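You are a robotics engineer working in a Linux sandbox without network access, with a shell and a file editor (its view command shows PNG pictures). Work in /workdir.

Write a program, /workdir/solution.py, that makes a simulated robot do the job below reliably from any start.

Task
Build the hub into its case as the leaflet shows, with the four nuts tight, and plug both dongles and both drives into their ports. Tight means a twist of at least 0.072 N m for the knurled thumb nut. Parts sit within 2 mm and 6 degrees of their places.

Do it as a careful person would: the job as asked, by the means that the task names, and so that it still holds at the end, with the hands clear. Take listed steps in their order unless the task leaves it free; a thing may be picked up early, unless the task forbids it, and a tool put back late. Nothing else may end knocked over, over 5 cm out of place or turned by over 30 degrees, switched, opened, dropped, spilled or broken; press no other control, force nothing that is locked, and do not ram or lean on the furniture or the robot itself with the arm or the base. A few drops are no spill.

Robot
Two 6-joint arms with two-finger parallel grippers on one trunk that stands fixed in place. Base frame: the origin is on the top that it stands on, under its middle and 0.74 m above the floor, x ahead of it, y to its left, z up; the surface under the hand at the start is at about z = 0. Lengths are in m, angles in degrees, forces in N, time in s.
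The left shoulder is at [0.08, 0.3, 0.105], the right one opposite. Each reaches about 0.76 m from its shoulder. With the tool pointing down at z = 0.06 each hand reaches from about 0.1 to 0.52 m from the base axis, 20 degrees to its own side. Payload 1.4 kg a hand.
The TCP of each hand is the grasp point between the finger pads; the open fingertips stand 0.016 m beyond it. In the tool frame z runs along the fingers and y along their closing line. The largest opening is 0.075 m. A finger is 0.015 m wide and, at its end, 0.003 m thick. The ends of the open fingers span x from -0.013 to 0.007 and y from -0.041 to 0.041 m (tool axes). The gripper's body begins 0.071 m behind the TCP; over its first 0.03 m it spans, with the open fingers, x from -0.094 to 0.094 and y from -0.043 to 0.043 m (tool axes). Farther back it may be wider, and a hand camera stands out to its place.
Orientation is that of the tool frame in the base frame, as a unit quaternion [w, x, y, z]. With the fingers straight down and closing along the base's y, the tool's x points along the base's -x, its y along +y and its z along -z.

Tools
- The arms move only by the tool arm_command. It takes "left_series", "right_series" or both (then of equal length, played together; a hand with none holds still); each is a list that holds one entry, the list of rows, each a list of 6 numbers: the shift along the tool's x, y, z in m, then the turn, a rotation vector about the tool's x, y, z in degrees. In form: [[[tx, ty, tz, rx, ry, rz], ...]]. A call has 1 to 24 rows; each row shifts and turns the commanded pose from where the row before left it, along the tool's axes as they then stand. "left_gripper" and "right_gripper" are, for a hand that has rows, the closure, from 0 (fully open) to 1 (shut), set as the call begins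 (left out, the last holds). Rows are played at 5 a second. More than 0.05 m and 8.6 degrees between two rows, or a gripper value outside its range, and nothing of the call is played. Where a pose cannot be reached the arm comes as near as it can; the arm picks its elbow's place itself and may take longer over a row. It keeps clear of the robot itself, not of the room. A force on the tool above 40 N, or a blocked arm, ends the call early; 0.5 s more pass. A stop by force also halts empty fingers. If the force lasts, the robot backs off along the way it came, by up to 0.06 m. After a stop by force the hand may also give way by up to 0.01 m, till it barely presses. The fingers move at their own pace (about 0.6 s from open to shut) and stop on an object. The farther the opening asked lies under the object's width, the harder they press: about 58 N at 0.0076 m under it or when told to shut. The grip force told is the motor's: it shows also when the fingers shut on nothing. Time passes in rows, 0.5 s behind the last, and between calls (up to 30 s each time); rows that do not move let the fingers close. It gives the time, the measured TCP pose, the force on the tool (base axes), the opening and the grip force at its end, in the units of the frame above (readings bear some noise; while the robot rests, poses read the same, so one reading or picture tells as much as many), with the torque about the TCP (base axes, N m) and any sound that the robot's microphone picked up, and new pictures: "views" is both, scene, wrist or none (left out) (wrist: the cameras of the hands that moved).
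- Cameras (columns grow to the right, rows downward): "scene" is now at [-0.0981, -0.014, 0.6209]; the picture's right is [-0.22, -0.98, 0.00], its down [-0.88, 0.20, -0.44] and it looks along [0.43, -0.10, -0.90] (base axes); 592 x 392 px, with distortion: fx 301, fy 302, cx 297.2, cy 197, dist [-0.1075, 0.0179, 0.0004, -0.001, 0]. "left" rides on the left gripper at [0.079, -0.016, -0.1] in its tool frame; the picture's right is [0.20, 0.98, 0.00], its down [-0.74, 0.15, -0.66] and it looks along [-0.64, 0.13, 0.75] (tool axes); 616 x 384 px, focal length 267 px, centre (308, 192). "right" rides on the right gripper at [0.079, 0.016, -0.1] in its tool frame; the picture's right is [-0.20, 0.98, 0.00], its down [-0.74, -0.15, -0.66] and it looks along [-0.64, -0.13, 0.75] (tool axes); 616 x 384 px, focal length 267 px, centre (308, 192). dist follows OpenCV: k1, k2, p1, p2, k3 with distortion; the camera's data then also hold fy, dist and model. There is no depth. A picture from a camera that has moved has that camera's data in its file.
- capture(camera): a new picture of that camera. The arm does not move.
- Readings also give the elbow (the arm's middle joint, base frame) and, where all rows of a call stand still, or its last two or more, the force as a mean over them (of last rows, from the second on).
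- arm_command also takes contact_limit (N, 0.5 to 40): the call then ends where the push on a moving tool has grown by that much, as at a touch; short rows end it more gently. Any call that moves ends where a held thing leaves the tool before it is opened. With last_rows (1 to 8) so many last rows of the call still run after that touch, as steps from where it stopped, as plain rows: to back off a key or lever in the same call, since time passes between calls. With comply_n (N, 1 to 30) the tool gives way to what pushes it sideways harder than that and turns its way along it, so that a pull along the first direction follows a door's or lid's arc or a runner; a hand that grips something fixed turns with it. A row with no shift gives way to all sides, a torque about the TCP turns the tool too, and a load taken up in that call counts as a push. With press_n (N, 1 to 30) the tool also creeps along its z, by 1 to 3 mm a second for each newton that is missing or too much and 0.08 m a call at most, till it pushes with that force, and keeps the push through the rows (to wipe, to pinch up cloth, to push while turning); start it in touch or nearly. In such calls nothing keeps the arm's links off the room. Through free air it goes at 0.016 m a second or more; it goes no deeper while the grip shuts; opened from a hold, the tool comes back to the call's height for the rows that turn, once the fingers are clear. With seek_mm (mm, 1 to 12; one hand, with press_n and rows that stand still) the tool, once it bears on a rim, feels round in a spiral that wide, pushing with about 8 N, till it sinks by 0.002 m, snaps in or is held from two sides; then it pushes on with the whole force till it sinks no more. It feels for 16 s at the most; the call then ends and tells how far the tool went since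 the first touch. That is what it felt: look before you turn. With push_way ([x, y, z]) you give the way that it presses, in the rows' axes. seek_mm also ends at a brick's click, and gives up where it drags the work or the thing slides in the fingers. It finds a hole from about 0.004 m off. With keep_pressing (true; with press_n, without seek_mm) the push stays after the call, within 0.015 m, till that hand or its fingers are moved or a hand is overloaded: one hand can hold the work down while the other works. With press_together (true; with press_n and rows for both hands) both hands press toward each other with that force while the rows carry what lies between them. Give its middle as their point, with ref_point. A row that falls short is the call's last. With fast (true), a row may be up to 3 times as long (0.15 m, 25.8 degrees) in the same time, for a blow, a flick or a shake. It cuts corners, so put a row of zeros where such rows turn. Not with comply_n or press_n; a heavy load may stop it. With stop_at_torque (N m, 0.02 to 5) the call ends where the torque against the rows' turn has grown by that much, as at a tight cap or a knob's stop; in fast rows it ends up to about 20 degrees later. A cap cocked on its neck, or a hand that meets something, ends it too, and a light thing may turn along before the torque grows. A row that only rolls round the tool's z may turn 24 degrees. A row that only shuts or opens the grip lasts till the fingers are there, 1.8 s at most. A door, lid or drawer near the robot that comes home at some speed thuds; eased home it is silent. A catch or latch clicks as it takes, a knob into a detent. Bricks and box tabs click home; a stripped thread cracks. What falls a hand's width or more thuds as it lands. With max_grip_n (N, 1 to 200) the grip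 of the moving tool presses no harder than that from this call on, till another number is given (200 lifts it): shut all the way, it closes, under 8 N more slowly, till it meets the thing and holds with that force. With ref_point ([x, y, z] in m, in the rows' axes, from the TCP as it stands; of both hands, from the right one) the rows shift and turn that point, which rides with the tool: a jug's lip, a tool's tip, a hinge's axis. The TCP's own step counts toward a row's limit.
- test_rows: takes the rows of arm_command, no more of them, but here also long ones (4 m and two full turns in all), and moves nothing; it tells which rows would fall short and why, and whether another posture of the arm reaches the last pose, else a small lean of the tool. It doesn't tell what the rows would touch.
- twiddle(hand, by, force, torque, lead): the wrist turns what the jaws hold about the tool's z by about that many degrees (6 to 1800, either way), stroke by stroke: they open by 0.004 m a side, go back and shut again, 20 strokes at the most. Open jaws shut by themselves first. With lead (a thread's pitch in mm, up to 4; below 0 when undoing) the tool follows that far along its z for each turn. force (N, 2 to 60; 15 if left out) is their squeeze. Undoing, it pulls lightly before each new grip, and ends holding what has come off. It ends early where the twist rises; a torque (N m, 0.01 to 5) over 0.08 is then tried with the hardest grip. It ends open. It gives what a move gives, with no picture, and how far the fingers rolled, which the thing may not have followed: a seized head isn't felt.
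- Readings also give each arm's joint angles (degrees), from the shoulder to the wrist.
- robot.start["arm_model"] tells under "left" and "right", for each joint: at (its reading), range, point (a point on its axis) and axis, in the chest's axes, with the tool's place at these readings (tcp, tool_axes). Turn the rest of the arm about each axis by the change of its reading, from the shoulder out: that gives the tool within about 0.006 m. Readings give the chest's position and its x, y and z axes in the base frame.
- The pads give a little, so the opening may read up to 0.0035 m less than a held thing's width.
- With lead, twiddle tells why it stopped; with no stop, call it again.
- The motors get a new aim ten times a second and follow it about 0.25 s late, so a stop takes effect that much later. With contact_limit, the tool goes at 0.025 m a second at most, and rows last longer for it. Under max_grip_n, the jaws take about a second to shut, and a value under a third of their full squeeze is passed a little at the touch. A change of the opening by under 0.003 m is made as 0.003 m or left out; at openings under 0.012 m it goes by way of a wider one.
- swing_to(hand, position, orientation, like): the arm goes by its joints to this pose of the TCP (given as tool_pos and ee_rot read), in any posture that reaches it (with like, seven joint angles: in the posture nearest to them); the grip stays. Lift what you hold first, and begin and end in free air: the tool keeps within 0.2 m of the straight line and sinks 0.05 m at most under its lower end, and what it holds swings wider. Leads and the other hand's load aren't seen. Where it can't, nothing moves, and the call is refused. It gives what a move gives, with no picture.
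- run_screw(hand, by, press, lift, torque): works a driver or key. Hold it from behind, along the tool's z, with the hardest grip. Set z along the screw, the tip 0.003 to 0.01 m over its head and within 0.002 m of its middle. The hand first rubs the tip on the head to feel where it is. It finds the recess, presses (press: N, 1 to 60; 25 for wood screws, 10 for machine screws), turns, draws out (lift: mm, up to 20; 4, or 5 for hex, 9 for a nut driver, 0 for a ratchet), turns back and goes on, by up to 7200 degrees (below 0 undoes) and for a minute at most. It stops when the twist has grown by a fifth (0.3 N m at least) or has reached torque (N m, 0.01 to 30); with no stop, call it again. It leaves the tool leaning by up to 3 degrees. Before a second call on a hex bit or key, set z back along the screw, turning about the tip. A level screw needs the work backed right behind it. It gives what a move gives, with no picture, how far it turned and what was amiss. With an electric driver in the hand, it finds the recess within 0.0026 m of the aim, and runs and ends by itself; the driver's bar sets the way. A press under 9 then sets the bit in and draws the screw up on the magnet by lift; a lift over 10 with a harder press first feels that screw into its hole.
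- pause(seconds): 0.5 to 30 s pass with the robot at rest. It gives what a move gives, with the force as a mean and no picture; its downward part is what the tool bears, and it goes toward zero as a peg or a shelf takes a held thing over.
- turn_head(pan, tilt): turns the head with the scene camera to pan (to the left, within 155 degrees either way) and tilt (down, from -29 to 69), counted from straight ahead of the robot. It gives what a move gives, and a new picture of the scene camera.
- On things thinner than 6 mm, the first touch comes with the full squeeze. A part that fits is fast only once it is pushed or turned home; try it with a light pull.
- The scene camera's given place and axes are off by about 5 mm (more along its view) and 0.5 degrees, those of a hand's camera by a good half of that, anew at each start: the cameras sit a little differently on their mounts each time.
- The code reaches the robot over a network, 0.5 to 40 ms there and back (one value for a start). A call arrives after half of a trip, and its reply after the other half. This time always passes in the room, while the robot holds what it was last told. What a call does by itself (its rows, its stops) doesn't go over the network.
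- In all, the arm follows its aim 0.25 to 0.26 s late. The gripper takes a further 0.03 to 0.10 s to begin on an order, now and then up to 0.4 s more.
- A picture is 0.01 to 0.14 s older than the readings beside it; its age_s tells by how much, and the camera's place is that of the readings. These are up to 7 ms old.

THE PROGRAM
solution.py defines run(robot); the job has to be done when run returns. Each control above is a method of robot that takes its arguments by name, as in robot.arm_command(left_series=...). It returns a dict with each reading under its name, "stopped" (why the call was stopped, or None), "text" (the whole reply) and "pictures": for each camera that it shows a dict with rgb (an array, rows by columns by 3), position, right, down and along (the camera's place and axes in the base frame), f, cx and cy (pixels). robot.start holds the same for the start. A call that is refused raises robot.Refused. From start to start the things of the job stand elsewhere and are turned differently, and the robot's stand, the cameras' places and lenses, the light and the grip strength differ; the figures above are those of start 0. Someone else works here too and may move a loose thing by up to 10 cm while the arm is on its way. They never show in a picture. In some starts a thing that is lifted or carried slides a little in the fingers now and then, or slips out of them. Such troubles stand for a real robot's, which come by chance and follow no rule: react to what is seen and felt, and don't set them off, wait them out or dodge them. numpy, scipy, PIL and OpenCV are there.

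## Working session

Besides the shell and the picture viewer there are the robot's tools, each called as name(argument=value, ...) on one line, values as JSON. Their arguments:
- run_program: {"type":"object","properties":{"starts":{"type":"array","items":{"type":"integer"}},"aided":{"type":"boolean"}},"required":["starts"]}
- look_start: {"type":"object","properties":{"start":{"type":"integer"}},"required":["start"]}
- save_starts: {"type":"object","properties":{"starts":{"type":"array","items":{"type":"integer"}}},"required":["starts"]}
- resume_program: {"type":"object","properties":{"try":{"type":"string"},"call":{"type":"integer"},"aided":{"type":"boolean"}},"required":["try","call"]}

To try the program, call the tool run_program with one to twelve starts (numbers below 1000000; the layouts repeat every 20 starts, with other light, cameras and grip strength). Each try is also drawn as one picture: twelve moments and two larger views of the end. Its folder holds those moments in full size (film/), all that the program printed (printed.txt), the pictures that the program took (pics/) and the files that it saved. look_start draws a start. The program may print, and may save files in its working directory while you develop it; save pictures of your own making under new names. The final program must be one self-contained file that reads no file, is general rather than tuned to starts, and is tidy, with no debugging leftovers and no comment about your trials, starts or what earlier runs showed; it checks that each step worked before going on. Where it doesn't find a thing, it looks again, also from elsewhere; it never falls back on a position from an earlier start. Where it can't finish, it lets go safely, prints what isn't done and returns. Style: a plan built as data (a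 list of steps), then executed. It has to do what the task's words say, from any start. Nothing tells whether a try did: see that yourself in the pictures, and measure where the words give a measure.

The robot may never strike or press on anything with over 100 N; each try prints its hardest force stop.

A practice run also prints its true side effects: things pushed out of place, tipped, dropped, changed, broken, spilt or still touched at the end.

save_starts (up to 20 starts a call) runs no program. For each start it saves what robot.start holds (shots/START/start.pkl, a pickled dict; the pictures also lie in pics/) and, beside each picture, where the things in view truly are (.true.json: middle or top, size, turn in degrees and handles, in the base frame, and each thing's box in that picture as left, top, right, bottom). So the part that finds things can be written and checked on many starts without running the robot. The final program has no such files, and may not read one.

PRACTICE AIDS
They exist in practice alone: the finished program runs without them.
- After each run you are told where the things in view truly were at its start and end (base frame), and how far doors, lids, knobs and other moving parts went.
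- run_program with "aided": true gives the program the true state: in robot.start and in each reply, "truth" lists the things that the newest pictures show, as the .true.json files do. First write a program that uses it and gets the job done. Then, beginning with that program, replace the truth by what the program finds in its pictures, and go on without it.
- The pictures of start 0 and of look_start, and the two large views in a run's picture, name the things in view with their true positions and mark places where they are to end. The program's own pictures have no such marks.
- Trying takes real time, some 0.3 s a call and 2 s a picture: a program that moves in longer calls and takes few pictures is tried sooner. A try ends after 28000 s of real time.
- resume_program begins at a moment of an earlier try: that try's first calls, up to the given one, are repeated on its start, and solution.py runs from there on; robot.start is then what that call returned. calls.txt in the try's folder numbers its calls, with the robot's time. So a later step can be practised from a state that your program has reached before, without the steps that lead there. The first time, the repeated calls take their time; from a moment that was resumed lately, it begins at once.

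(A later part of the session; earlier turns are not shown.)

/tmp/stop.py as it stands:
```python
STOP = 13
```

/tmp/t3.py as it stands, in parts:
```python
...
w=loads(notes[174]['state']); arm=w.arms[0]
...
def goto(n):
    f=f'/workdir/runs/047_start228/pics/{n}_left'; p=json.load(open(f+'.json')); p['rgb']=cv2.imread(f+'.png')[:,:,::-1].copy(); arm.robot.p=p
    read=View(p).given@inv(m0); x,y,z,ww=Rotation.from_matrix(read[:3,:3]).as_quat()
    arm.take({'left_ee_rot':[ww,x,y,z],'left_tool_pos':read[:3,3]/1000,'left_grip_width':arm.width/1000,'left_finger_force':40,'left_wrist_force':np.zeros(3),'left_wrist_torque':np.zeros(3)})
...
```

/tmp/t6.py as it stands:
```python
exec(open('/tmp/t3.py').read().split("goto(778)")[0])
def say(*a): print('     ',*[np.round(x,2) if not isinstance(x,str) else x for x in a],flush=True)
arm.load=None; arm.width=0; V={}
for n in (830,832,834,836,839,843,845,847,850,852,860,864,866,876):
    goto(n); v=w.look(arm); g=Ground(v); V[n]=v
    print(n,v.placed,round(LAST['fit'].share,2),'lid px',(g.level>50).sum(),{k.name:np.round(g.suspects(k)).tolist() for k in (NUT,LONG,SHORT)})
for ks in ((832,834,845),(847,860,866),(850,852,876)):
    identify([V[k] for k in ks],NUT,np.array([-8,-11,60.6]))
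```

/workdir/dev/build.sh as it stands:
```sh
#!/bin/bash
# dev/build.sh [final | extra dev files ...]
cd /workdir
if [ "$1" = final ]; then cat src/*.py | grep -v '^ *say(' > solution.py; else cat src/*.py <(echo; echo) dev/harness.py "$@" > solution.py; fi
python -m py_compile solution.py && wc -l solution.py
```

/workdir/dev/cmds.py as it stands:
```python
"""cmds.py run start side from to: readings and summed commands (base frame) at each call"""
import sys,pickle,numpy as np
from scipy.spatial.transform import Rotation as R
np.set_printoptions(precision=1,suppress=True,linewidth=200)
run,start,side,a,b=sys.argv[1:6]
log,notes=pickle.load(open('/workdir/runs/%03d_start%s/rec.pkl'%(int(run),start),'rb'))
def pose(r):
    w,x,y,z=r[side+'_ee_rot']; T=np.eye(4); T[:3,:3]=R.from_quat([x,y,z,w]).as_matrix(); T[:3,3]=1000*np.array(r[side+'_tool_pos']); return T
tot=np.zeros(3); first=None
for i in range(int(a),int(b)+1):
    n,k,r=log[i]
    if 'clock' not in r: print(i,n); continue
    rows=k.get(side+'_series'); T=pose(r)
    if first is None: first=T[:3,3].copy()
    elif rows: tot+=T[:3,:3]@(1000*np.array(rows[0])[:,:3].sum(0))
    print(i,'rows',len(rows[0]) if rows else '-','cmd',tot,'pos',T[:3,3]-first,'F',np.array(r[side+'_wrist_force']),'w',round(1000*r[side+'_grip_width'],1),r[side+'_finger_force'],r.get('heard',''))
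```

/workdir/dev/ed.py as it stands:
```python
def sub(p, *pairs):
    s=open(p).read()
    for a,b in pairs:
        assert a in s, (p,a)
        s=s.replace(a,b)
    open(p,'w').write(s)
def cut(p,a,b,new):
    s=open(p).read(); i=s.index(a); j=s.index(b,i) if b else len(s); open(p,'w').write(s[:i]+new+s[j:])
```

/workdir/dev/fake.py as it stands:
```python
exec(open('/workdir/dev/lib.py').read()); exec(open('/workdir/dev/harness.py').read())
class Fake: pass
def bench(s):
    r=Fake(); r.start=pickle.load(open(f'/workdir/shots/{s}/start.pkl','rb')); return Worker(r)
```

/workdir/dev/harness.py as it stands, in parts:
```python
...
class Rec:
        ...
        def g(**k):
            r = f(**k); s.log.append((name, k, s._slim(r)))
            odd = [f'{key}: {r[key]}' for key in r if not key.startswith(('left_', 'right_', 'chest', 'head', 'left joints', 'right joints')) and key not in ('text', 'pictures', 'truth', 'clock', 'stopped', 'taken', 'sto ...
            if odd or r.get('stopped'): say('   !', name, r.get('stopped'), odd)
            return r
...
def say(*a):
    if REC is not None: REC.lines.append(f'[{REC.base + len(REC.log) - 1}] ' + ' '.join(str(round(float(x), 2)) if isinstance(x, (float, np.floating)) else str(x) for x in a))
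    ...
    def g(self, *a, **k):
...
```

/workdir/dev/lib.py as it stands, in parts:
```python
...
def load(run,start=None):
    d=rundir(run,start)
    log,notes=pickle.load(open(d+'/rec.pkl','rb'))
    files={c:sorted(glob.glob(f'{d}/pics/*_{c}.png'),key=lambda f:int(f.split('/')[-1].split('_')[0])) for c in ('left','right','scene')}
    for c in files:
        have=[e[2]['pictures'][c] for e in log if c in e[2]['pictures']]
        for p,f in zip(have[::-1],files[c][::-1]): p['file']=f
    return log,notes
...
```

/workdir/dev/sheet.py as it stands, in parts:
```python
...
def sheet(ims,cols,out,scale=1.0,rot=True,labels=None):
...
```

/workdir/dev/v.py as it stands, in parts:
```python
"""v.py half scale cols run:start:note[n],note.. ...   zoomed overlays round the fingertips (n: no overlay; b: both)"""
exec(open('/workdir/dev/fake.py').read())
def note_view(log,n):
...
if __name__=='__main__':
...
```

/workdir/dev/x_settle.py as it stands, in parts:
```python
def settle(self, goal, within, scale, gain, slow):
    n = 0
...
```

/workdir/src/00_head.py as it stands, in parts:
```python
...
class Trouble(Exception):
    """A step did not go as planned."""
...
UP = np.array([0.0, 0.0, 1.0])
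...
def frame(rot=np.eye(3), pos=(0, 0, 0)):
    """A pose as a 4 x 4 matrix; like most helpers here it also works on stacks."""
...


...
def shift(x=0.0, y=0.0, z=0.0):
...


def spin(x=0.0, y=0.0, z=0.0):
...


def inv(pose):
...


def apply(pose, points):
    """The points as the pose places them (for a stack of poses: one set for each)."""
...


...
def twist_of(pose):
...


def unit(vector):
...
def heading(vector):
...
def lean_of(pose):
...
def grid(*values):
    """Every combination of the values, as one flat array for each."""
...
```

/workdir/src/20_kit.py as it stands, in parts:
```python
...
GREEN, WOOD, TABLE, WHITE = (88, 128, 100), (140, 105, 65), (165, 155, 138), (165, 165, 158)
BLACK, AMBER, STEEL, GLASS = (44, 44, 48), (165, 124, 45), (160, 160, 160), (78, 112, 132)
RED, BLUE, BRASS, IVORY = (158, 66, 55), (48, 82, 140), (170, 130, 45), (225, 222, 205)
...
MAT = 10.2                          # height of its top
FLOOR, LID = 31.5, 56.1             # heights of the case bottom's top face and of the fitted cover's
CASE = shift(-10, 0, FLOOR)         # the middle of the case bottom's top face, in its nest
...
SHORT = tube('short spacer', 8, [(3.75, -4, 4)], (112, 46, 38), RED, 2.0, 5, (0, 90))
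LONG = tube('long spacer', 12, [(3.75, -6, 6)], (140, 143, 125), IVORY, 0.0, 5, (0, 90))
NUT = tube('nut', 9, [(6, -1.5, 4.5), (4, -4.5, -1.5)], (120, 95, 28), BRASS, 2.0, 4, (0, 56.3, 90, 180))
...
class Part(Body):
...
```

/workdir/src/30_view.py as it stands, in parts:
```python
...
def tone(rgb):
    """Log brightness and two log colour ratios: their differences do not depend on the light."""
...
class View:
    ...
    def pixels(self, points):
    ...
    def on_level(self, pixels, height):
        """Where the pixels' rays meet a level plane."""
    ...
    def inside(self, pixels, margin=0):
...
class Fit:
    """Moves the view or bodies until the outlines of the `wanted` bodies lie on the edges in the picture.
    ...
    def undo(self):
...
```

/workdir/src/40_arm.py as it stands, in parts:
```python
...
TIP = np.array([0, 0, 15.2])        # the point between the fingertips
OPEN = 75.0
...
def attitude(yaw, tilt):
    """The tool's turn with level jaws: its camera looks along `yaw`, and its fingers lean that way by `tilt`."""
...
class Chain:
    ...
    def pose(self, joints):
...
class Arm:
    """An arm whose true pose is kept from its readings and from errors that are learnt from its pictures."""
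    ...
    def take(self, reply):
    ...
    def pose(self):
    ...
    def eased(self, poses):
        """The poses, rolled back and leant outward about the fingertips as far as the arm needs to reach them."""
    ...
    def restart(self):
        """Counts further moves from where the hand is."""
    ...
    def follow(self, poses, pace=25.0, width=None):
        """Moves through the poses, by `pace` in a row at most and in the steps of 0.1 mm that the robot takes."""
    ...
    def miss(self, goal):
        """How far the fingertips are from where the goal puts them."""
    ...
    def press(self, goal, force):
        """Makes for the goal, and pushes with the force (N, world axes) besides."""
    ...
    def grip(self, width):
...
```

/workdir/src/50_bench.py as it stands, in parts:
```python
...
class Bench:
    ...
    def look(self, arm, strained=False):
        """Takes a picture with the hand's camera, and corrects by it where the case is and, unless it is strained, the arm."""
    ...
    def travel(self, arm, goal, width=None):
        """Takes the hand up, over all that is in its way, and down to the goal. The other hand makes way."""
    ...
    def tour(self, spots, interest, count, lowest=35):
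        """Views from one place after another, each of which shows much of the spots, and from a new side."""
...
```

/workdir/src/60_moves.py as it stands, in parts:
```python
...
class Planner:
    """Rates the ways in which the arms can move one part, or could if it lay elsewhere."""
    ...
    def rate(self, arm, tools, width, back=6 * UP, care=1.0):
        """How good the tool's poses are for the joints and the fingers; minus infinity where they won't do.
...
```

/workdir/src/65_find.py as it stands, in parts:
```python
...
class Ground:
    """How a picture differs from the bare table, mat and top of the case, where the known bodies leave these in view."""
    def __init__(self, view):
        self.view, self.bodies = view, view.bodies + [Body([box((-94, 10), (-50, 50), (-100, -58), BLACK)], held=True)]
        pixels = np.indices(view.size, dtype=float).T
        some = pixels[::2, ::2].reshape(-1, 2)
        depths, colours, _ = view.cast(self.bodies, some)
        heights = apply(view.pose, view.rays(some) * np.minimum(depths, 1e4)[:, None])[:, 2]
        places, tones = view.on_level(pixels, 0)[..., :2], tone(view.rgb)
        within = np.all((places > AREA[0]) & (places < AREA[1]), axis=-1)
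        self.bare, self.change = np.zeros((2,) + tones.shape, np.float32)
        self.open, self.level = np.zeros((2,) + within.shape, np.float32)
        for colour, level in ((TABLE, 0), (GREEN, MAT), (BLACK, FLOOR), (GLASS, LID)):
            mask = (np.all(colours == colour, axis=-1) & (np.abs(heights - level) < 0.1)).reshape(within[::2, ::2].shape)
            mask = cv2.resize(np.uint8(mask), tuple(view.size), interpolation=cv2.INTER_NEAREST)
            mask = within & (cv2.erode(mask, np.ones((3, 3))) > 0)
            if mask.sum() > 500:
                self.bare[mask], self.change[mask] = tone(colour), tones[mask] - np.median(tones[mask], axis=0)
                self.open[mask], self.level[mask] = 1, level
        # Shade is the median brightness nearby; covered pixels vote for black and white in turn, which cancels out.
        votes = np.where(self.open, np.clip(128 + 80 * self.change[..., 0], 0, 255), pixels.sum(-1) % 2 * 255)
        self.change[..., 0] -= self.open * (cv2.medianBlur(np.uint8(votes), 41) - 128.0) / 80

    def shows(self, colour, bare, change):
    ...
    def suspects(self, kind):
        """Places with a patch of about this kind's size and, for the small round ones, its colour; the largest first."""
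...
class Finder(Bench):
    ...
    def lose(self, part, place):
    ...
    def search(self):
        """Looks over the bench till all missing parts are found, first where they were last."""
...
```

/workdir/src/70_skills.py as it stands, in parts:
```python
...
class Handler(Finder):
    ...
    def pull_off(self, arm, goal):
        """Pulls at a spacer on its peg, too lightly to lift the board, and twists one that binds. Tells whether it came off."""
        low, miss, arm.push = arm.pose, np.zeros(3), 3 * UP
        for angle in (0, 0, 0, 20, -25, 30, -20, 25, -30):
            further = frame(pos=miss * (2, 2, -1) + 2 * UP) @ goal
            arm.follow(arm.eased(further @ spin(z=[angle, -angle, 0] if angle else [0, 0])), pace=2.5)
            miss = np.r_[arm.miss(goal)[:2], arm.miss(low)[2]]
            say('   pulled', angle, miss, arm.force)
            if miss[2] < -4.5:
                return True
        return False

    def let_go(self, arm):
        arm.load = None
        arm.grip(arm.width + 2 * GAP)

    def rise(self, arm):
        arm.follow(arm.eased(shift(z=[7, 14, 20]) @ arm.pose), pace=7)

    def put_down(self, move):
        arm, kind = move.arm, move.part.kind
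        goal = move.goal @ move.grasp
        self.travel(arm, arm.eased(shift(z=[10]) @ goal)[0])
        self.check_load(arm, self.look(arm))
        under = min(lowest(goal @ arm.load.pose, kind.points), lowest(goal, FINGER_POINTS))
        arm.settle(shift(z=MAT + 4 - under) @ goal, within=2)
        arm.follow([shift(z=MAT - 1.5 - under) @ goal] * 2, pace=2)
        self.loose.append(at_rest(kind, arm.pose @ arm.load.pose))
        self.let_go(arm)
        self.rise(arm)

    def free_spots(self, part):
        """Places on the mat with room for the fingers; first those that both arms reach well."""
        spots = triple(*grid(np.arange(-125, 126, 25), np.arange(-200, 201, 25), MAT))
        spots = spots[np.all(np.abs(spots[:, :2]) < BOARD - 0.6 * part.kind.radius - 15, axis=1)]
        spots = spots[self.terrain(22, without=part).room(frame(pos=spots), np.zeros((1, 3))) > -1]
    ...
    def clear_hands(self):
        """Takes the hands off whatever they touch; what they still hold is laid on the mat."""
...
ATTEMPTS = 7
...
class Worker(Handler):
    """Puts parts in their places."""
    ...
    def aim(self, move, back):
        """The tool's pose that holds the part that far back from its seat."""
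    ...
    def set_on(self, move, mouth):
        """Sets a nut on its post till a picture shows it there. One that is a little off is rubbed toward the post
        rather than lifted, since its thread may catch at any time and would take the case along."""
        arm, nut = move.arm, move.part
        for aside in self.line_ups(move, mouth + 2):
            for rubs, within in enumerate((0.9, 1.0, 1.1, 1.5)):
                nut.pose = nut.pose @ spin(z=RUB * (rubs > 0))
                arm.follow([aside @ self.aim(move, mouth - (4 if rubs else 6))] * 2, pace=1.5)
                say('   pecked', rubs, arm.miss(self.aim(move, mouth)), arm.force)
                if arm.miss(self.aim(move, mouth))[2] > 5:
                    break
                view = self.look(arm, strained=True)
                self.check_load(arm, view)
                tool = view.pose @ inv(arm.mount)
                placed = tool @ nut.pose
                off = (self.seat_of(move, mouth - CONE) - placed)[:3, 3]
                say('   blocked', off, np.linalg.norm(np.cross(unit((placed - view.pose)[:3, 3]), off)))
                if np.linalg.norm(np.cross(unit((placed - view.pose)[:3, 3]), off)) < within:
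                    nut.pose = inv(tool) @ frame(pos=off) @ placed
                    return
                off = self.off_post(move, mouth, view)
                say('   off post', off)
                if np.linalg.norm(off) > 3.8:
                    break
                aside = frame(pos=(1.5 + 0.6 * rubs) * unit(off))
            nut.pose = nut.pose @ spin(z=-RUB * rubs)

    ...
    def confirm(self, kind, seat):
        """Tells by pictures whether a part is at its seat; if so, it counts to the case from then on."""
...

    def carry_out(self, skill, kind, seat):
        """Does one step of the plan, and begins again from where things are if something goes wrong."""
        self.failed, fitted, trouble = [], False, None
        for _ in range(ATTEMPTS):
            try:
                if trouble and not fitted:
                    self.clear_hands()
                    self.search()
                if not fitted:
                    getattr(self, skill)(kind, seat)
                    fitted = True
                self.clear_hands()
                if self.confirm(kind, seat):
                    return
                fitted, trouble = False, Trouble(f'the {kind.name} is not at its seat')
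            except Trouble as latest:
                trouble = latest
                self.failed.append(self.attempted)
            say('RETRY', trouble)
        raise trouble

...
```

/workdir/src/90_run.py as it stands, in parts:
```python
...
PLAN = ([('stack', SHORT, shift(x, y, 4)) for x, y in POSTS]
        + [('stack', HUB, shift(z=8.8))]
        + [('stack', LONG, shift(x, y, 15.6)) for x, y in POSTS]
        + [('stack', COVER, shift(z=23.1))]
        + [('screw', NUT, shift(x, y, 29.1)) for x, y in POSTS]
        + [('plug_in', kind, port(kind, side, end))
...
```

```bash
cd /workdir && cat > /tmp/t7.py <<'E'
exec(open('/tmp/t3.py').read().split("goto(778)")[0])
arm.load=None; arm.width=0; ims=[];labels=[]
for n in (832,834,845,847,860,866,876,852):
    goto(n); v=w.look(arm); g=Ground(v); s=g.shows(NUT.colour,g.bare,g.change)
    c=np.round(v.pixels(apply(inv(v.pose),np.array([-7.5,-13.,62])))).astype(int)
    sl=np.s_[max(c[1]-45,0):c[1]+45,max(c[0]-45,0):c[0]+45]
    ims+= [np.uint8(v.rgb[sl]),np.uint8(np.dstack([255*s,255*(s>0.5),120*g.open])[sl])]; labels+=[n,n]
    if v.inside(c,4): print(n,(g.bare+g.change)[c[1]+2,c[0]+3],tone(BRASS),tone(GLASS),np.median(tone(v.rgb)[g.level>50],axis=0), np.median(tone(v.rgb)[g.level==np.float32(MAT)],axis=0)-tone(GREEN))
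sheet(ims,4,'/tmp/s.png',scale=2.6,labels=labels)
E
OMP_NUM_THREADS=1 timeout 500 python /tmp/t7.py | cut -c1-330
```

```text
832 [ 4.77  0.08 -0.71] [ 4.73  0.25 -0.91] [ 4.76 -0.32  0.15] [ 4.72 -0.15  0.06] [0.22 0.09 0.09]
834 [ 4.78 -0.17 -0.21] [ 4.73  0.25 -0.91] [ 4.76 -0.32  0.15] [ 4.85 -0.15  0.05] [0.02 0.09 0.08]
845 [ 5.2  -0.01 -0.52] [ 4.73  0.25 -0.91] [ 4.76 -0.32  0.15] [ 4.81 -0.18  0.06] [0.07 0.09 0.08]
847 [ 4.68  0.09 -0.77] [ 4.73  0.25 -0.91] [ 4.76 -0.32  0.15] [ 4.63 -0.17  0.07] [0.02 0.09 0.08]
860 [ 3.34  0.17 -1.36] [ 4.73  0.25 -0.91] [ 4.76 -0.32  0.15] [ 4.88 -0.14  0.04] [-0.    0.1   0.08]
866 [ 4.21  0.02 -0.66] [ 4.73  0.25 -0.91] [ 4.76 -0.32  0.15] [ 4.86 -0.15  0.05] [0.01 0.1  0.08]
876 [ 3.64  0.14 -0.75] [ 4.73  0.25 -0.91] [ 4.76 -0.32  0.15] [ 4.86 -0.16  0.04] [0.24 0.1  0.1 ]
852 [ 4.33  0.06 -1.01] [ 4.73  0.25 -0.91] [ 4.76 -0.32  0.15] [ 4.7  -0.17  0.05] [0.12 0.09 0.09]
```

View /tmp/s.png

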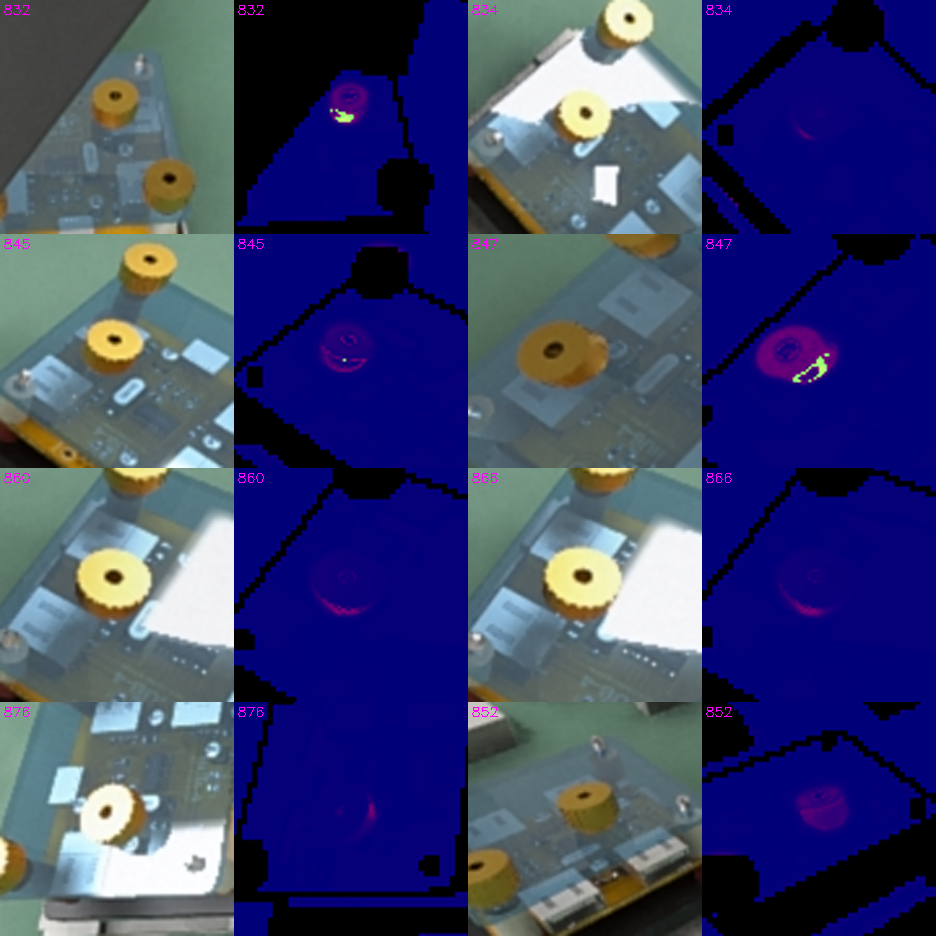

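```bash
cd /workdir && python - <<'E'
exec(open('/workdir/dev/ed.py').read())
sub('src/65_find.py',
("""                self.bare[mask], self.change[mask] = tone(colour), tones[mask] - np.median(tones[mask], axis=0)
                self.open[mask], self.level[mask] = 1, level
""","""                usual = np.median(tones[mask], axis=0)
                light = usual - tone(colour) if level <= MAT else light
                self.bare[mask], self.change[mask], self.open[mask], self.level[mask] = usual - light, tones[mask] - usual, 1, level
"""),
("""        places, tones = view.on_level(pixels, 0)[..., :2], tone(view.rgb)
""","""        places, tones, light = view.on_level(pixels, 0)[..., :2], tone(view.rgb), 0
"""))
E
OMP_NUM_THREADS=1 timeout 500 python /tmp/t6.py | cut -c1-330
```

```text
830 True 0.76 lid px 13216 {'nut': [[-3.0, -12.0, 61.0]], 'long spacer': [], 'short spacer': []}
832 True 0.81 lid px 2336 {'nut': [[-0.0, -14.0, 61.0]], 'long spacer': [], 'short spacer': []}
834 True 0.79 lid px 6448 {'nut': [], 'long spacer': [[2.0, -25.0, 62.0], [-28.0, -6.0, 62.0], [2.0, 2.0, 62.0], [14.0, 13.0, 62.0]], 'short spacer': []}
836 True 0.63 lid px 7196 {'nut': [[-10.0, -30.0, 53.0]], 'long spacer': [], 'short spacer': []}
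839 True 0.72 lid px 6536 {'nut': [[-9.0, -17.0, 61.0]], 'long spacer': [[-190.0, 246.0, 6.0]], 'short spacer': []}
843 True 0.72 lid px 4076 {'nut': [[-1.0, -20.0, 61.0]], 'long spacer': [], 'short spacer': []}
845 True 0.66 lid px 6292 {'nut': [], 'long spacer': [[16.0, 16.0, 62.0]], 'short spacer': []}
847 True 0.48 lid px 10316 {'nut': [[-5.0, -17.0, 61.0]], 'long spacer': [], 'short spacer': []}
850 True 0.75 lid px 1056 {'nut': [], 'long spacer': [], 'short spacer': []}
852 True 0.63 lid px 3716 {'nut': [[-12.0, 276.0, 5.0]], 'long spacer': [], 'short spacer': []}
860 True 0.7 lid px 12804 {'nut': [], 'long spacer': [[-16.0, 20.0, 62.0], [-3.0, -1.0, 62.0]], 'short spacer': []}
864 True 0.7 lid px 5932 {'nut': [], 'long spacer': [], 'short spacer': []}
866 True 0.7 lid px 13864 {'nut': [], 'long spacer': [[-19.0, 17.0, 62.0], [12.0, 24.0, 62.0]], 'short spacer': []}
876 True 0.73 lid px 6604 {'nut': [], 'long spacer': [[-113.0, 232.0, 6.0], [-10.0, -9.0, 62.0]], 'short spacer': []}
         identify nut [ -8.  -11.   60.6] 0.8 0.0 [ -7.5  -13.88  60.65] 0.0
         propped 0.67 0.53
         identify nut [ -8.  -11.   60.6] 0.67 0.0 [ -6.69 -13.33  60.65] 0.0
         identify nut [ -8.  -11.   60.6] 0.74 0.0 [ -7.1  -12.28  60.65] 0.0
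```

```bash
cd /workdir && cat > /tmp/t8.py <<'E'
exec(open('/workdir/dev/v.py').read().split("if __name__")[0])
for s in map(int,sys.argv[1:]):
    log,notes=load(45,s); out=[]
    for k in range(8,50):
        if notes[k]['tag']!='look': continue
        w,arm,v=note_view(log,notes[k])
        if arm.width>3: break
        g=Ground(v)
        for kind in (NUT,LONG,SHORT):
            out+=[(k,kind.name[:4],np.round(p).astype(int).tolist()) for p in g.suspects(kind) if p[2]>25]
    print(s,k,out,flush=True)
E
(OMP_NUM_THREADS=1 timeout 300 python /tmp/t8.py 212 213 214 215 > /tmp/o1.txt 2>&1 & OMP_NUM_THREADS=1 timeout 300 python /tmp/t8.py 216 217 218 219 > /tmp/o2.txt 2>&1; wait); cut -c1-600 /tmp/o1.txt /tmp/o2.txt
f=$(ls runs/048_start228/state_12_*.bin); cat > /tmp/resume.py <<E
RESUME = (12, 775, '$(base64 -w0 $f)'); STOP = 13
_loads = loads
def loads(data, robot=None):
    w = _loads(data, robot)
    for a in w.arms: a.take(robot.start); a.restart(); a.asked_width = a.width
    w.lose(min(w.loose, key=lambda p: np.linalg.norm(p.pose[:2, 3] - (116, 178))), CASE[:3, 3])
    w.search()
    return w
E
dev/build.sh /tmp/resume.py
```

```text
212 44 []
213 49 []
214 40 []
215 49 []
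216 38 []
217 43 []
218 43 []
219 46 []
1971 solution.py
```

resume_program(try="047_start228", call=775)

```text
start 228: the program ran to its end; ended at 2903 s after 703 calls; force stops 0; side effects: none; picture: runs/049_start228/film.png
truly, at the start (base frame, m): soldered hub middle [0.321, 0.23, 0.028], turned -90.0 degrees; case cover middle [0.321, -0.04, 0.026], turned -90.0 degrees; knurled thumb nut middle [0.441, -0.118, 0.015], turned 109.0 degrees; knurled thumb nut middle [0.437, 0.273, 0.015], turned -2.0 degrees; short dongle middle [0.399, 0.205, 0.023], turned -90.0 degrees; long drive middle [0.387, -0.06, 0.023], turned -90.0 degrees; short dongle middle [0.399, -0.015, 0.023], turned -90.0 degrees; long drive middle [0.387, 0.25, 0.023], turned -90.0 degrees; yellow towel middle [0.311, 0.481, 0.022], its own corners [[0.363, 0.592, 0.007], [0.267, 0.58, 0.001], [0.25, 0.523, 0.009], [0.389, 0.389, 0.001]], 20% lying open; teal t-shirt middle [0.268, -0.479, 0.046], its own corners (two of the hem, then the upper outer ends) [[0.169, -0.436, 0.002], [0.201, -0.455, 0.001], [0.171, -0.519, 0.03], [0.171, -0.504, 0.004]], the middle of its top edge [0.326, -0.5, 0.078], 12% lying open; case bottom middle [0.311, 0.095, 0.043], turned -90.0 degrees; case kit board middle [0.321, 0.095, 0.015], turned -90.0 degrees; hub case leaflet middle [0.589, 0.106, 0.133], turned -91.0 degrees
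truly, at the end (base frame, m): soldered hub middle [0.311, 0.094, 0.044], turned -91.0 degrees; case cover middle [0.311, 0.094, 0.055], turned -90.0 degrees; long spacer middle [0.288, 0.118, 0.047], turned 63.0 degrees; short spacer middle [0.288, 0.071, 0.036], turned 150.0 degrees; long spacer middle [0.334, 0.071, 0.047], turned -15.0 degrees; short spacer middle [0.334, 0.071, 0.036], turned -61.0 degrees; long spacer middle [0.287, 0.071, 0.047], turned -107.0 degrees; long spacer middle [0.334, 0.118, 0.047], turned -23.0 degrees; knurled thumb nut middle [0.325, 0.027, 0.016], turned 97.0 degrees; knurled thumb nut middle [0.288, 0.071, 0.061], turned 57.0 degrees; knurled thumb nut middle [0.288, 0.118, 0.061], turned 180.0 degrees; knurled thumb nut middle [0.334, 0.071, 0.061], turned -106.0 degrees; short dongle middle [0.399, 0.204, 0.023], turned -90.0 degrees; long drive middle [0.387, -0.06, 0.023], turned -90.0 degrees; short dongle middle [0.399, -0.015, 0.023], turned -90.0 degrees; long drive middle [0.387, 0.25, 0.023], turned -90.0 degrees
[1202] RETRY the right arm did not get through
[1404] RETRY the right arm did not get through
[1418] RETRY the right arm did not get through
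[1462] RETRY the right arm did not get through
[1478] RETRY the right arm did not get through
[1478] ENDED the right arm did not get through
[784] STEP 12 screw nut [ 23.4 -23.4  29.1]
```

```bash
cd /workdir; grep -E 'identify|pick|sits|RETRY|TROUBLE|peck|blocked|off post|hold|tight|confirm|!|approached' runs/049_start228/log.txt | cut -c1-210 | head -70
```

```text
[784]    identify nut [ -6.   -18.72  60.65] 0.66 0.0 [ -7.6  -12.66  60.65] 0.0
[784]   pick nut left [ -7.6  -12.66  60.65] lean 0.0 yaw,tilt [-45.   0.] -> [ 13.4 -23.4  60.6] [60.  0.] merit -4.42
[796]    sits [0.92 0.04 1.28] miss [ 0.01  0.71 -0.73] reach 341.93
[807]     approached [0.43 0.19 0.63] trim [-1.9   1.32 -3.2 ]
[807]    peck 0.0 0.0
[808]    pecked 0 [0.29 0.25 0.5 ] [ 1.49 -2.41  4.2 ]
[809]    blocked [ 1.44  1.77 -3.83] 0.87
[819]    hold 30 0.0 7
[963]    tight 0.08 [ 0.04  0.02 -0.01  0.03  0.05  0.03  0.2  -0.    0.16] 81
[967]    confirm 0.94 49 [0.23 0.13 2.9 ]
[970]    confirm 0.47 161 [0.88 1.85 2.89]
[972]    confirm 0.93 68 [-0.51  0.69  4.2 ]
[974]    confirm 0.79 73 [-0.04 -0.12  3.41]
[976]    confirm 0.67 83 [-0.1   0.11  3.1 ]
[976] RETRY the nut is not at its seat
[987]    identify nut [ 32.19 -19.02  36.24] 0.04 90.0 [ 26.19 -18.02  16.2 ] -105.0
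[1000]    identify nut [ 24.21 -54.64  28.13] 0.0
[1011]    identify nut [  5.72 -89.09  17.15] 0.0
[1026]    identify nut [ 23.75 -62.54  20.15] 0.0
[1033]    identify nut [ 21.02 282.61   4.55] 0.03 56.3 [ 22.02 288.61   5.82] 15.0
[1045]    identify nut [ 14.45 -68.57  23.18] 0.0
[1062]    identify nut [  6.7  -35.37  45.49] 0.06 56.3 [ -2.3  -25.37  37.32] 75.0
[1082]   pick nut right [ 119.93 -213.23   14.75] lean 0.0 yaw,tilt [-0.  5.] -> [ 13.4 -23.4  60.6] [150.   5.] merit -13.28
[1094]    sits [ 0.52  0.   -1.31] miss [0.44 1.03 1.72] reach 422.8
[1101]     approached [ 0.32 -0.11 -0.69] trim [-1.89 -2.72 -0.32]
[1101]    peck 0.0 0.0
[1102]    pecked 0 [ 0.59 -0.27 -5.17] [2.01 2.89 5.7 ]
[1103]    blocked [ 1.02 -0.39 -7.7 ] 5.84
[1103]    off post [ 1.02 -0.39 -0.  ]
[1104]    pecked 1 [1.52 0.22 0.89] [-1.52 -3.69  0.4 ]
[1105]    blocked [ 1.06  0.45 -1.62] 1.67
[1105]    off post [ 1.06  0.45 -0.  ]
[1106]    pecked 2 [ 0.46 -1.14  0.88] [-3.22 -4.58 -1.9 ]
[1107]    blocked [ 0.73 -1.18 -1.5 ] 2.02
[1107]    off post [ 0.7 -1.2 -0. ]
[1108]    pecked 3 [1.08 0.72 1.  ] [-6.34 -8.07 -1.4 ]
[1109]    blocked [ 1.95 -2.09 -4.92] 5.25
[1109]    off post [ 2.74 -4.83 -0.  ]
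[1115]     approached [ 0.57 -0.4   1.37] trim [-0.19 -1.95  0.84]
[1115]    peck 0.0 0.0
[1116]    pecked 0 [ 0.5  -0.37 -0.81] [5.34 9.07 5.5 ]
[1117]    blocked [ 0.84 -0.21 -2.71] 2.38
[1117]    off post [ 0.84 -0.21 -0.  ]
[1118]    pecked 1 [-0.08 -1.39  0.44] [-1.  -0.5  0.7]
[1119]    blocked [-0.1 -1.1 -1.6] 1.81
[1119]    off post [-0.1 -1.1 -0. ]
[1120]    pecked 2 [ 1.49 -1.17  1.32] [-6.14 -8.97 -2.9 ]
[1121]    blocked [ 0.51 -0.27 -1.45] 1.32
[1121]    off post [ 0.51 -0.27 -0.  ]
[1122]    pecked 3 [-0.51 -0.33  0.81] [-2.42 -3.79 -0.7 ]
[1123]    blocked [-0.09 -0.26 -1.57] 1.2
[1126]    hold 30 5.0 1
[1154]    ! arm_command stopped in row 2 (right hand): the held thing left the tool; the commanded pose is now the measured one ['stopped in row 2 (right hand): the held thing left the tool; the commanded pose 
[1154]   TROUBLE in screw : the right arm did not get through
[1154] RETRY the right arm did not get through
[1166]    identify nut [ 16.39 -21.95  60.65] 0.76 0.0 [ 12.82 -23.98  60.65] 0.0
[1175]    identify nut [  7.58 -66.57  14.75] 0.79 90.0 [  4.64 -67.33  16.2 ] -81.77
[1175]    hold 30 5.0 11
[1202]    ! arm_command stopped in row 3 (right hand): the held thing left the tool; the commanded pose is now the measured one ['stopped in row 3 (right hand): the held thing left the tool; the commanded pose 
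[1202]   TROUBLE in screw : the right arm did not get through
[1202] RETRY the right arm did not get through
[1204]    hold 30 5.0 21
[1404]    ! arm_command stopped in row 4 (right hand): the held thing left the tool; the commanded pose is now the measured one ['stopped in row 4 (right hand): the held thing left the tool; the commanded pose 
[1404]   TROUBLE in screw : the right arm did not get through
[1404] RETRY the right arm did not get through
[1406]    hold 30 5.0 114
[1418]    ! arm_command stopped in row 4 (right hand): the held thing left the tool; the commanded pose is now the measured one ['stopped in row 4 (right hand): the held thing left the tool; the commanded pose 
[1418]   TROUBLE in screw : the right arm did not get through
[1418] RETRY the right arm did not get through
[1420]    hold 30 5.0 116
```

```bash
cd /workdir && cat runs/045_start*/log.txt | grep -E 'pecked [0-3] ' | sed 's/.*pecked [0-3] \[\([^]]*\)\].*/\1/' | awk '{print $3}' | sort -n | head -4 | tr '\n' ' '; python - <<'E'
exec(open('/workdir/dev/ed.py').read())
sub('src/70_skills.py',
("""                say('   pecked', rubs, arm.miss(self.aim(move, mouth)), arm.force)
                if arm.miss(self.aim(move, mouth))[2] > 5:
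                    break
""","""                depth = arm.miss(self.aim(move, mouth))[2]
                say('   pecked', rubs, arm.miss(self.aim(move, mouth)), arm.force)
                if depth < -3.5 and not rubs:
                    raise Trouble('something is in the way of the nut')
                if depth > 5:
                    break
"""),
("""                return True
        self.lose(part, place)
        return False

    def carry_out""","""                return True
        return False

    def reseat(self):
        \"\"\"Looks whether the case has ridden up on the rim of its nest, and nudges it back by its cover. Tells whether it had.\"\"\"
        nudged = False
        for view in self.tour(CASE[None, :3, 3], np.ones(1), 4):
            fit = Fit(view, view.bodies, [self.board, self.case], {view: (0.5, 0.5, 0.5, 0.2, 0.2, 0.2), self.case: (1, 1, 2, 3, 3, 1)}, search=(3, 2, 1))
            lean, downhill = lean_of(self.case.pose), 90 * np.round(heading(self.case.pose[:3, 2]) / 90)
            say('   case leans', lean, downhill, fit.share, twist_of(inv(CASE) @ self.case.pose))
            fit.undo()
            if fit.share > 0.5 and lean < 2:
                break
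            tools = CASE @ spin(z=downhill) @ shift(-41, 0, LID - FLOOR - 2) @ attitude(*grid((-90, 90), (-15, 0, 15))) @ frame(pos=-TIP)
            planner = Planner(self, None)
            merits = np.array([planner.rate(arm, tools, 0) for arm in self.arms])
            if fit.share > 0.5 and np.isfinite(merits).any():
                arm, beside = self.arms[merits.max(1).argmax()], tools[merits.max(0).argmax()]
                self.travel(arm, arm.eased(shift(z=[15]) @ beside)[0], width=0)
                arm.settle(beside, within=1.5)
                arm.follow(spin(z=downhill) @ shift(x=[11.5, 11.5, 0]) @ spin(z=-downhill) @ beside, pace=2)
                self.rise(arm)
                nudged = True
        return nudged

    def carry_out"""),
("""                    self.clear_hands()
                    self.search()
                if not fitted:""","""                    self.clear_hands()
                    self.reseat()
                    self.search()
                if not fitted:"""),
("""                if self.confirm(kind, seat):
                    return
""","""                if self.confirm(kind, seat) or self.reseat() and self.confirm(kind, seat):
                    return
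                self.lose(Part(kind, seat), (CASE @ seat)[:3, 3])
"""))
E
f=$(ls runs/048_start228/state_12_*.bin); cat > /tmp/resume.py <<E
RESUME = (12, 775, '$(base64 -w0 $f)'); STOP = 13; ATTEMPTS = 1
_loads = loads
def loads(data, robot=None):
    w = _loads(data, robot)
    for a in w.arms: a.take(robot.start); a.restart(); a.asked_width = a.width
    w.lose(min(w.loose, key=lambda p: np.linalg.norm(p.pose[:2, 3] - (116, 178))), CASE[:3, 3])
    say('RESEAT', w.reseat())
    w.search()
    say('RESEAT', w.reseat())
    return w
E
dev/build.sh /tmp/resume.py
```

```text
-0.7 -0.54 -0.22 -0.05 1999 solution.py
```

resume_program(try="047_start228", call=775)

```text
start 228: the program ran to its end; ended at 1923 s after 220 calls; force stops 0; side effects: none; picture: runs/050_start228/film.png
truly, at the start (base frame, m): soldered hub middle [0.321, 0.23, 0.028], turned -90.0 degrees; case cover middle [0.321, -0.04, 0.026], turned -90.0 degrees; knurled thumb nut middle [0.441, -0.118, 0.015], turned 109.0 degrees; knurled thumb nut middle [0.437, 0.273, 0.015], turned -2.0 degrees; short dongle middle [0.399, 0.205, 0.023], turned -90.0 degrees; long drive middle [0.387, -0.06, 0.023], turned -90.0 degrees; short dongle middle [0.399, -0.015, 0.023], turned -90.0 degrees; long drive middle [0.387, 0.25, 0.023], turned -90.0 degrees; yellow towel middle [0.311, 0.481, 0.022], its own corners [[0.363, 0.592, 0.007], [0.267, 0.58, 0.001], [0.25, 0.523, 0.009], [0.389, 0.389, 0.001]], 20% lying open; teal t-shirt middle [0.268, -0.479, 0.046], its own corners (two of the hem, then the upper outer ends) [[0.169, -0.436, 0.002], [0.201, -0.455, 0.001], [0.171, -0.519, 0.03], [0.171, -0.504, 0.004]], the middle of its top edge [0.326, -0.5, 0.078],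 12% lying open; case bottom middle [0.311, 0.095, 0.043], turned -90.0 degrees; case kit board middle [0.321, 0.095, 0.015], turned -90.0 degrees; hub case leaflet middle [0.589, 0.106, 0.133], turned -91.0 degrees
truly, at the end (base frame, m): soldered hub middle [0.311, 0.095, 0.044], turned -91.0 degrees; case cover middle [0.311, 0.095, 0.055], turned -92.0 degrees; long spacer middle [0.288, 0.118, 0.047], turned 59.0 degrees; short spacer middle [0.288, 0.072, 0.036], turned 148.0 degrees; long spacer middle [0.334, 0.072, 0.047], turned -15.0 degrees; short spacer middle [0.334, 0.071, 0.036], turned -63.0 degrees; long spacer middle [0.288, 0.072, 0.047], turned -117.0 degrees; long spacer middle [0.335, 0.118, 0.047], turned -21.0 degrees; knurled thumb nut middle [0.288, 0.072, 0.061], turned 56.0 degrees; knurled thumb nut middle [0.288, 0.119, 0.061], turned -167.0 degrees; knurled thumb nut middle [0.334, 0.071, 0.061], turned -33.0 degrees; short dongle middle [0.399, 0.205, 0.023], turned -90.0 degrees; long drive middle [0.387, -0.06, 0.023], turned -90.0 degrees; short dongle middle [0.399, -0.015, 0.023], turned -90.0 degrees; long drive middle [0.387, 0.25, 0.023], turned -90.0 degrees; case bottom middle [0.311, 0.095, 0.043], turned -91.0 degrees
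[842] STEP 12 screw nut [ 23.4 -23.4  29.1]
```

```bash
cd /workdir; grep -E 'identify|pick|sits|RETRY|TROUBLE|peck|blocked|off post|hold|tight|confirm|!|approached|leans|RESEAT' runs/050_start228/log.txt | cut -c1-170 | head -40; python dev/cmds.py 50 228 left 3 16 | cut -c1-150
```

```text
[777]    case leans 4.28 90.0 0.85 [-0.22 -1.34  2.7  -4.26  0.39 -1.51]
[785]    case leans 3.18 90.0 0.68 [-0.33 -0.74  1.59 -3.17  0.27 -0.88]
[792]    case leans 3.32 90.0 0.78 [-0.2  -1.27  1.99 -3.31  0.32 -1.19]
[799]    case leans 3.58 90.0 0.76 [-0.36 -1.28  1.8  -3.55  0.47 -1.09]
[803] RESEAT True
[812]    identify nut [ -4.66 -15.77  60.65] 0.71 0.0 [-5.28 -9.61 60.65] 0.0
[815]    case leans 3.93 90.0 0.89 [ 0.5  -1.37  1.77 -3.9  -0.44 -1.02]
[822]    case leans 3.43 90.0 0.78 [ 0.36 -1.01  1.87 -3.43  0.05 -1.16]
[829]    case leans 3.64 90.0 0.7 [ 0.26 -1.09  2.4  -3.64  0.09 -0.98]
[837]    case leans 3.76 90.0 0.72 [ 0.18 -0.99  2.27 -3.76  0.09 -0.76]
[842] RESEAT True
[842]   pick nut left [-5.28 -9.61 60.65] lean 0.0 yaw,tilt [-45.   0.] -> [ 13.4 -23.4  60.6] [60.  0.] merit -4.42
[853]    sits [-0.17  0.03  1.39] miss [ 0.43  0.43 -1.15] reach 341.55
[862]     approached [-0.68 -0.21 -0.07] trim [-0.36 -0.21 -2.9 ]
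[862]    peck 0.0 0.0
[863]    pecked 0 [-0.75 -0.75  4.25] [ 2.7  -0.81  3.5 ]
[864]    blocked [-0.02 -0.52  0.35] 0.25
[874]    hold 30 0.0 7
[991]    tight 0.07 [ 0.01 -0.01 -0.01 -0.01 -0.01  0.07  0.07  0.2   0.18] 64
[995]    confirm 0.8 46 [-0.09 -0.04 -0.05]
3 rows 14 cmd [0. 0. 0.] pos [0. 0. 0.] F [ 0.9 -1.  -0.2] w 0.0 43.2 
4 rows 11 cmd [  0.3   0.2 -15. ] pos [ -0.3   1.8 -13.1] F [-0.9  0.8 -0.2] w 0.0 43.6 
5 rows 9 cmd [ -0.2   2.2 -14.5] pos [ -1.2   2.1 -13.1] F [ 1.1 -0.8  0.3] w 0.0 43.3 
6 rows 9 cmd [ -0.9   2.9 -13.9] pos [ -1.9   3.5 -13.8] F [ 4.8 -5.7  1.7] w 0.0 42.8 
7 rows 13 cmd [ -0.4   3.2 -12.9] pos [ -1.4   6.2 -11.9] F [-0.5  2.7 -0.6] w 0.0 43.2 
8 rows 5 cmd [0.  6.2 7.7] pos [-0.2  7.3  5.5] F [-0.5  0.1 -1. ] w 0.0 43.1 
9 rows 11 cmd [ 71.7  71.8 -17.6] pos [ 94.6  31.1 -10. ] F [ 0.3 -0.2  1.2] w 0.0 43.2 
10 capture
11 rows 10 cmd [-24.7  91.4  -7.7] pos [-1.   6.3 -1.7] F [ 2.2 -1.3  1.4] w 0.0 43.3 
12 rows 11 cmd [-26.4  89.8 -22.4] pos [ -1.6   4.8 -17.2] F [-0.2  0.5  0.1] w 0.0 43.0 
13 rows 9 cmd [-26.7  88.2 -18.7] pos [ -2.3   3.5 -13.1] F [-1.2  1.5 -0.8] w 0.0 43.3 
14 rows 13 cmd [-26.5  87.7 -18.2] pos [ -2.2   2.3 -11.6] F [-2.   1.4 -0.7] w 0.0 43.1 
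15 rows 5 cmd [-26.2  86.9   2.7] pos [-1.4  2.3  7.4] F [ 4.5 -4.1  1. ] w 0.0 43.5 
16 rows 23 cmd [ 14.3  31.1 -49.2] pos [ 93.8   1.6 -23. ] F [ 3.2 -2.6  2.2] w 0.0 42.5 
```

```bash
cd /workdir && python - <<'E'
exec(open('/workdir/dev/ed.py').read())
s=open('src/70_skills.py').read()
a=s.index('    def reseat(self):'); b=s.index('    def carry_out(')
s=s[:a]+'''    def nudge(self, way):
        """Pushes the case lightly that way with the shut fingers, low down, between the corners of its nest."""
        tools = CASE @ spin(z=heading(way)) @ shift(-45, 0, -1.5) @ spin(y=-12) @ attitude(*grid((-90, 90), (-15, 0, 15))) @ frame(pos=-TIP)
        planner = Planner(self, None)
        merits = np.array([planner.rate(arm, tools, 0) for arm in self.arms])
        if np.isfinite(merits).any():
            arm, beside = self.arms[merits.max(1).argmax()], tools[merits.max(0).argmax()]
            self.travel(arm, arm.eased(shift(z=[15]) @ beside)[0], width=0)
            arm.settle(beside, within=1.5)
            arm.press(frame(pos=12 * way) @ beside, 3.5 * way)
            say('   nudged', arm.miss(beside), arm.force)
            arm.press(beside, 0 * UP)
            self.rise(arm)

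    def reseat(self):
        """Looks whether the case has ridden up on the rim of its nest, and nudges it back in. Tells whether it had."""
        perched, spreads = False, ((0.5, 0.5, 0.5, 0.2, 0.2, 0.2), (1, 1, 2, 3, 3, 1))
        for view in self.tour(CASE[None, :3, 3], np.ones(1), 4):
            fit = Fit(view, view.bodies, [self.board, self.case], dict(zip((view, self.case), spreads)), search=(3, 2, 1))
            lean, downhill = lean_of(self.case.pose), 90 * np.round(heading(self.case.pose[:3, 2]) / 90)
            say('   case leans', lean, downhill, fit.share, twist_of(inv(CASE) @ self.case.pose))
            fit.undo()
            if fit.share > 0.5:
                if lean < 2:
                    break
                perched = True
                self.nudge(spin(z=downhill)[:3, 0])
        return perched

'''+s[b:]
open('src/70_skills.py','w').write(s)
E
f=$(ls runs/048_start228/state_12_*.bin); cat > /tmp/resume.py <<E
RESUME = (12, 775, '$(base64 -w0 $f)'); STOP = 12; ATTEMPTS = 1
_loads = loads
def loads(data, robot=None):
    w = _loads(data, robot)
    for a in w.arms: a.take(robot.start); a.restart(); a.asked_width = a.width
    w.lose(min(w.loose, key=lambda p: np.linalg.norm(p.pose[:2, 3] - (116, 178))), CASE[:3, 3])
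    say('RESEAT', w.reseat())
    say('RESEAT', w.reseat())
    return w
E
dev/build.sh /tmp/resume.py
```

```text
2005 solution.py
```

resume_program(try="047_start228", call=775)

```text
start 228: the program ran to its end; ended at 1517 s after 13 calls; force stops 0; side effects: none; picture: runs/051_start228/film.png
truly, at the start (base frame, m): soldered hub middle [0.321, 0.23, 0.028], turned -90.0 degrees; case cover middle [0.321, -0.04, 0.026], turned -90.0 degrees; knurled thumb nut middle [0.441, -0.118, 0.015], turned 109.0 degrees; knurled thumb nut middle [0.437, 0.273, 0.015], turned -2.0 degrees; short dongle middle [0.399, 0.205, 0.023], turned -90.0 degrees; long drive middle [0.387, -0.06, 0.023], turned -90.0 degrees; short dongle middle [0.399, -0.015, 0.023], turned -90.0 degrees; long drive middle [0.387, 0.25, 0.023], turned -90.0 degrees; yellow towel middle [0.311, 0.481, 0.022], its own corners [[0.363, 0.592, 0.007], [0.267, 0.58, 0.001], [0.25, 0.523, 0.009], [0.389, 0.389, 0.001]], 20% lying open; teal t-shirt middle [0.268, -0.479, 0.046], its own corners (two of the hem, then the upper outer ends) [[0.169, -0.436, 0.002], [0.201, -0.455, 0.001], [0.171, -0.519, 0.03], [0.171, -0.504, 0.004]], the middle of its top edge [0.326, -0.5, 0.078], 12% lying open; case bottom middle [0.311, 0.095, 0.043], turned -90.0 degrees; case kit board middle [0.321, 0.095, 0.015], turned -90.0 degrees; hub case leaflet middle [0.589, 0.106, 0.133], turned -91.0 degrees
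truly, at the end (base frame, m): soldered hub middle [0.312, 0.095, 0.044], turned -90.0 degrees; case cover middle [0.312, 0.095, 0.055], turned -90.0 degrees; long spacer middle [0.288, 0.119, 0.047], turned 62.0 degrees; long spacer middle [0.335, 0.072, 0.047], turned -14.0 degrees; long spacer middle [0.335, 0.119, 0.047], turned -23.0 degrees; knurled thumb nut middle [0.288, 0.119, 0.061], turned -167.0 degrees; knurled thumb nut middle [0.316, 0.083, 0.061], turned -69.0 degrees; short dongle middle [0.399, 0.205, 0.023], turned -90.0 degrees; long drive middle [0.387, -0.06, 0.023], turned -90.0 degrees; short dongle middle [0.399, -0.015, 0.023], turned -90.0 degrees; long drive middle [0.387, 0.25, 0.023], turned -90.0 degrees; case bottom middle [0.312, 0.095, 0.043], turned -90.0 degrees; case kit board middle [0.321, 0.095, 0.015], turned -90.0 degrees; teal t-shirt middle [0.268, -0.479, 0.046], its own corners (two of the hem, then the upper outer ends) [[0.169, -0.436, 0.002], [0.201, -0.455, 0.001], [0.171, -0.519, 0.03], [0.171, -0.504, 0.004]], the middle of its top edge [0.326, -0.5, 0.078], 12% lying open; hub case leaflet middle [0.589, 0.106, 0.133], turned -91.0 degrees; yellow towel middle [0.311, 0.481, 0.022], its own corners [[0.363, 0.592, 0.007], [0.267, 0.58, 0.001], [0.25, 0.523, 0.009], [0.389, 0.389, 0.001]], 20% lying open
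[788] MISSING ['nut']
```

```bash
cd /workdir; grep -E 'nudged|RETRY|TROUBLE|!|leans|RESEAT|Error' runs/051_start228/log.txt | cut -c1-170 | head -40
```

```text
[777]    case leans 4.11 90.0 0.8 [ 0.01 -1.46  2.46 -4.11  0.21 -1.44]
[782]    nudged [  0.44 -13.09   0.6 ] [-0.53 -5.7   0.6 ]
[786]    case leans 0.58 -90.0 0.69 [ 0.15  0.64 -0.06  0.48  0.32 -0.21]
[786] RESEAT True
[788]    case leans 0.38 180.0 0.82 [ 0.48  0.19  0.48 -0.25 -0.28 -0.33]
[788] RESEAT False
```

```bash
cd /workdir && cp -r src old/src_051 && cat > dev/x_drop.py <<'E'
_F = dict(dice=None, steps=(), armed=False)
_carry = Worker.carry_out
def carry_out(self, skill, kind, seat):
    index = [k for k, s in enumerate(PLAN) if s[2] is seat][0]
    if _F['dice'] is None:
        _F['dice'] = d = np.random.default_rng(int(abs(self.arms[0].base[0, 3]) * 1e4))
        _F['steps'] = [d.choice([0, 1, 2, 3]), d.choice([10, 11, 12, 13])]
    _F['armed'] = index in _F['steps']
    _carry(self, skill, kind, seat)
Worker.carry_out = carry_out
_approach = Arm.approach
def approach(self, goal, back):
    if _F['armed'] and self.load:
        _F['armed'] = False
        way = unit((CASE[:3, 3] - goal[:3, 3]) * (1, 1, 0))
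        self.follow([frame(pos=way * _F['dice'].uniform(6, 16)) @ goal] * 2, pace=4)
        say('INJECT', self.load.kind.name, (self.pose @ self.load.pose)[:3, 3])
        self.robot.arm_command(**{f'{self.side}_series': [[[0.0] * 6]], f'{self.side}_gripper': max(0, 1 - (self.width + 8) / OPEN)})
        try: self.grip(self.asked_width)
        finally: self.restart()
        say('INJECT NOT NOTICED')
    _approach(self, goal, back)
Arm.approach = approach
STOP = 14; ATTEMPTS = 3
E
dev/build.sh dev/x_drop.py
```

```text
2020 solution.py
```

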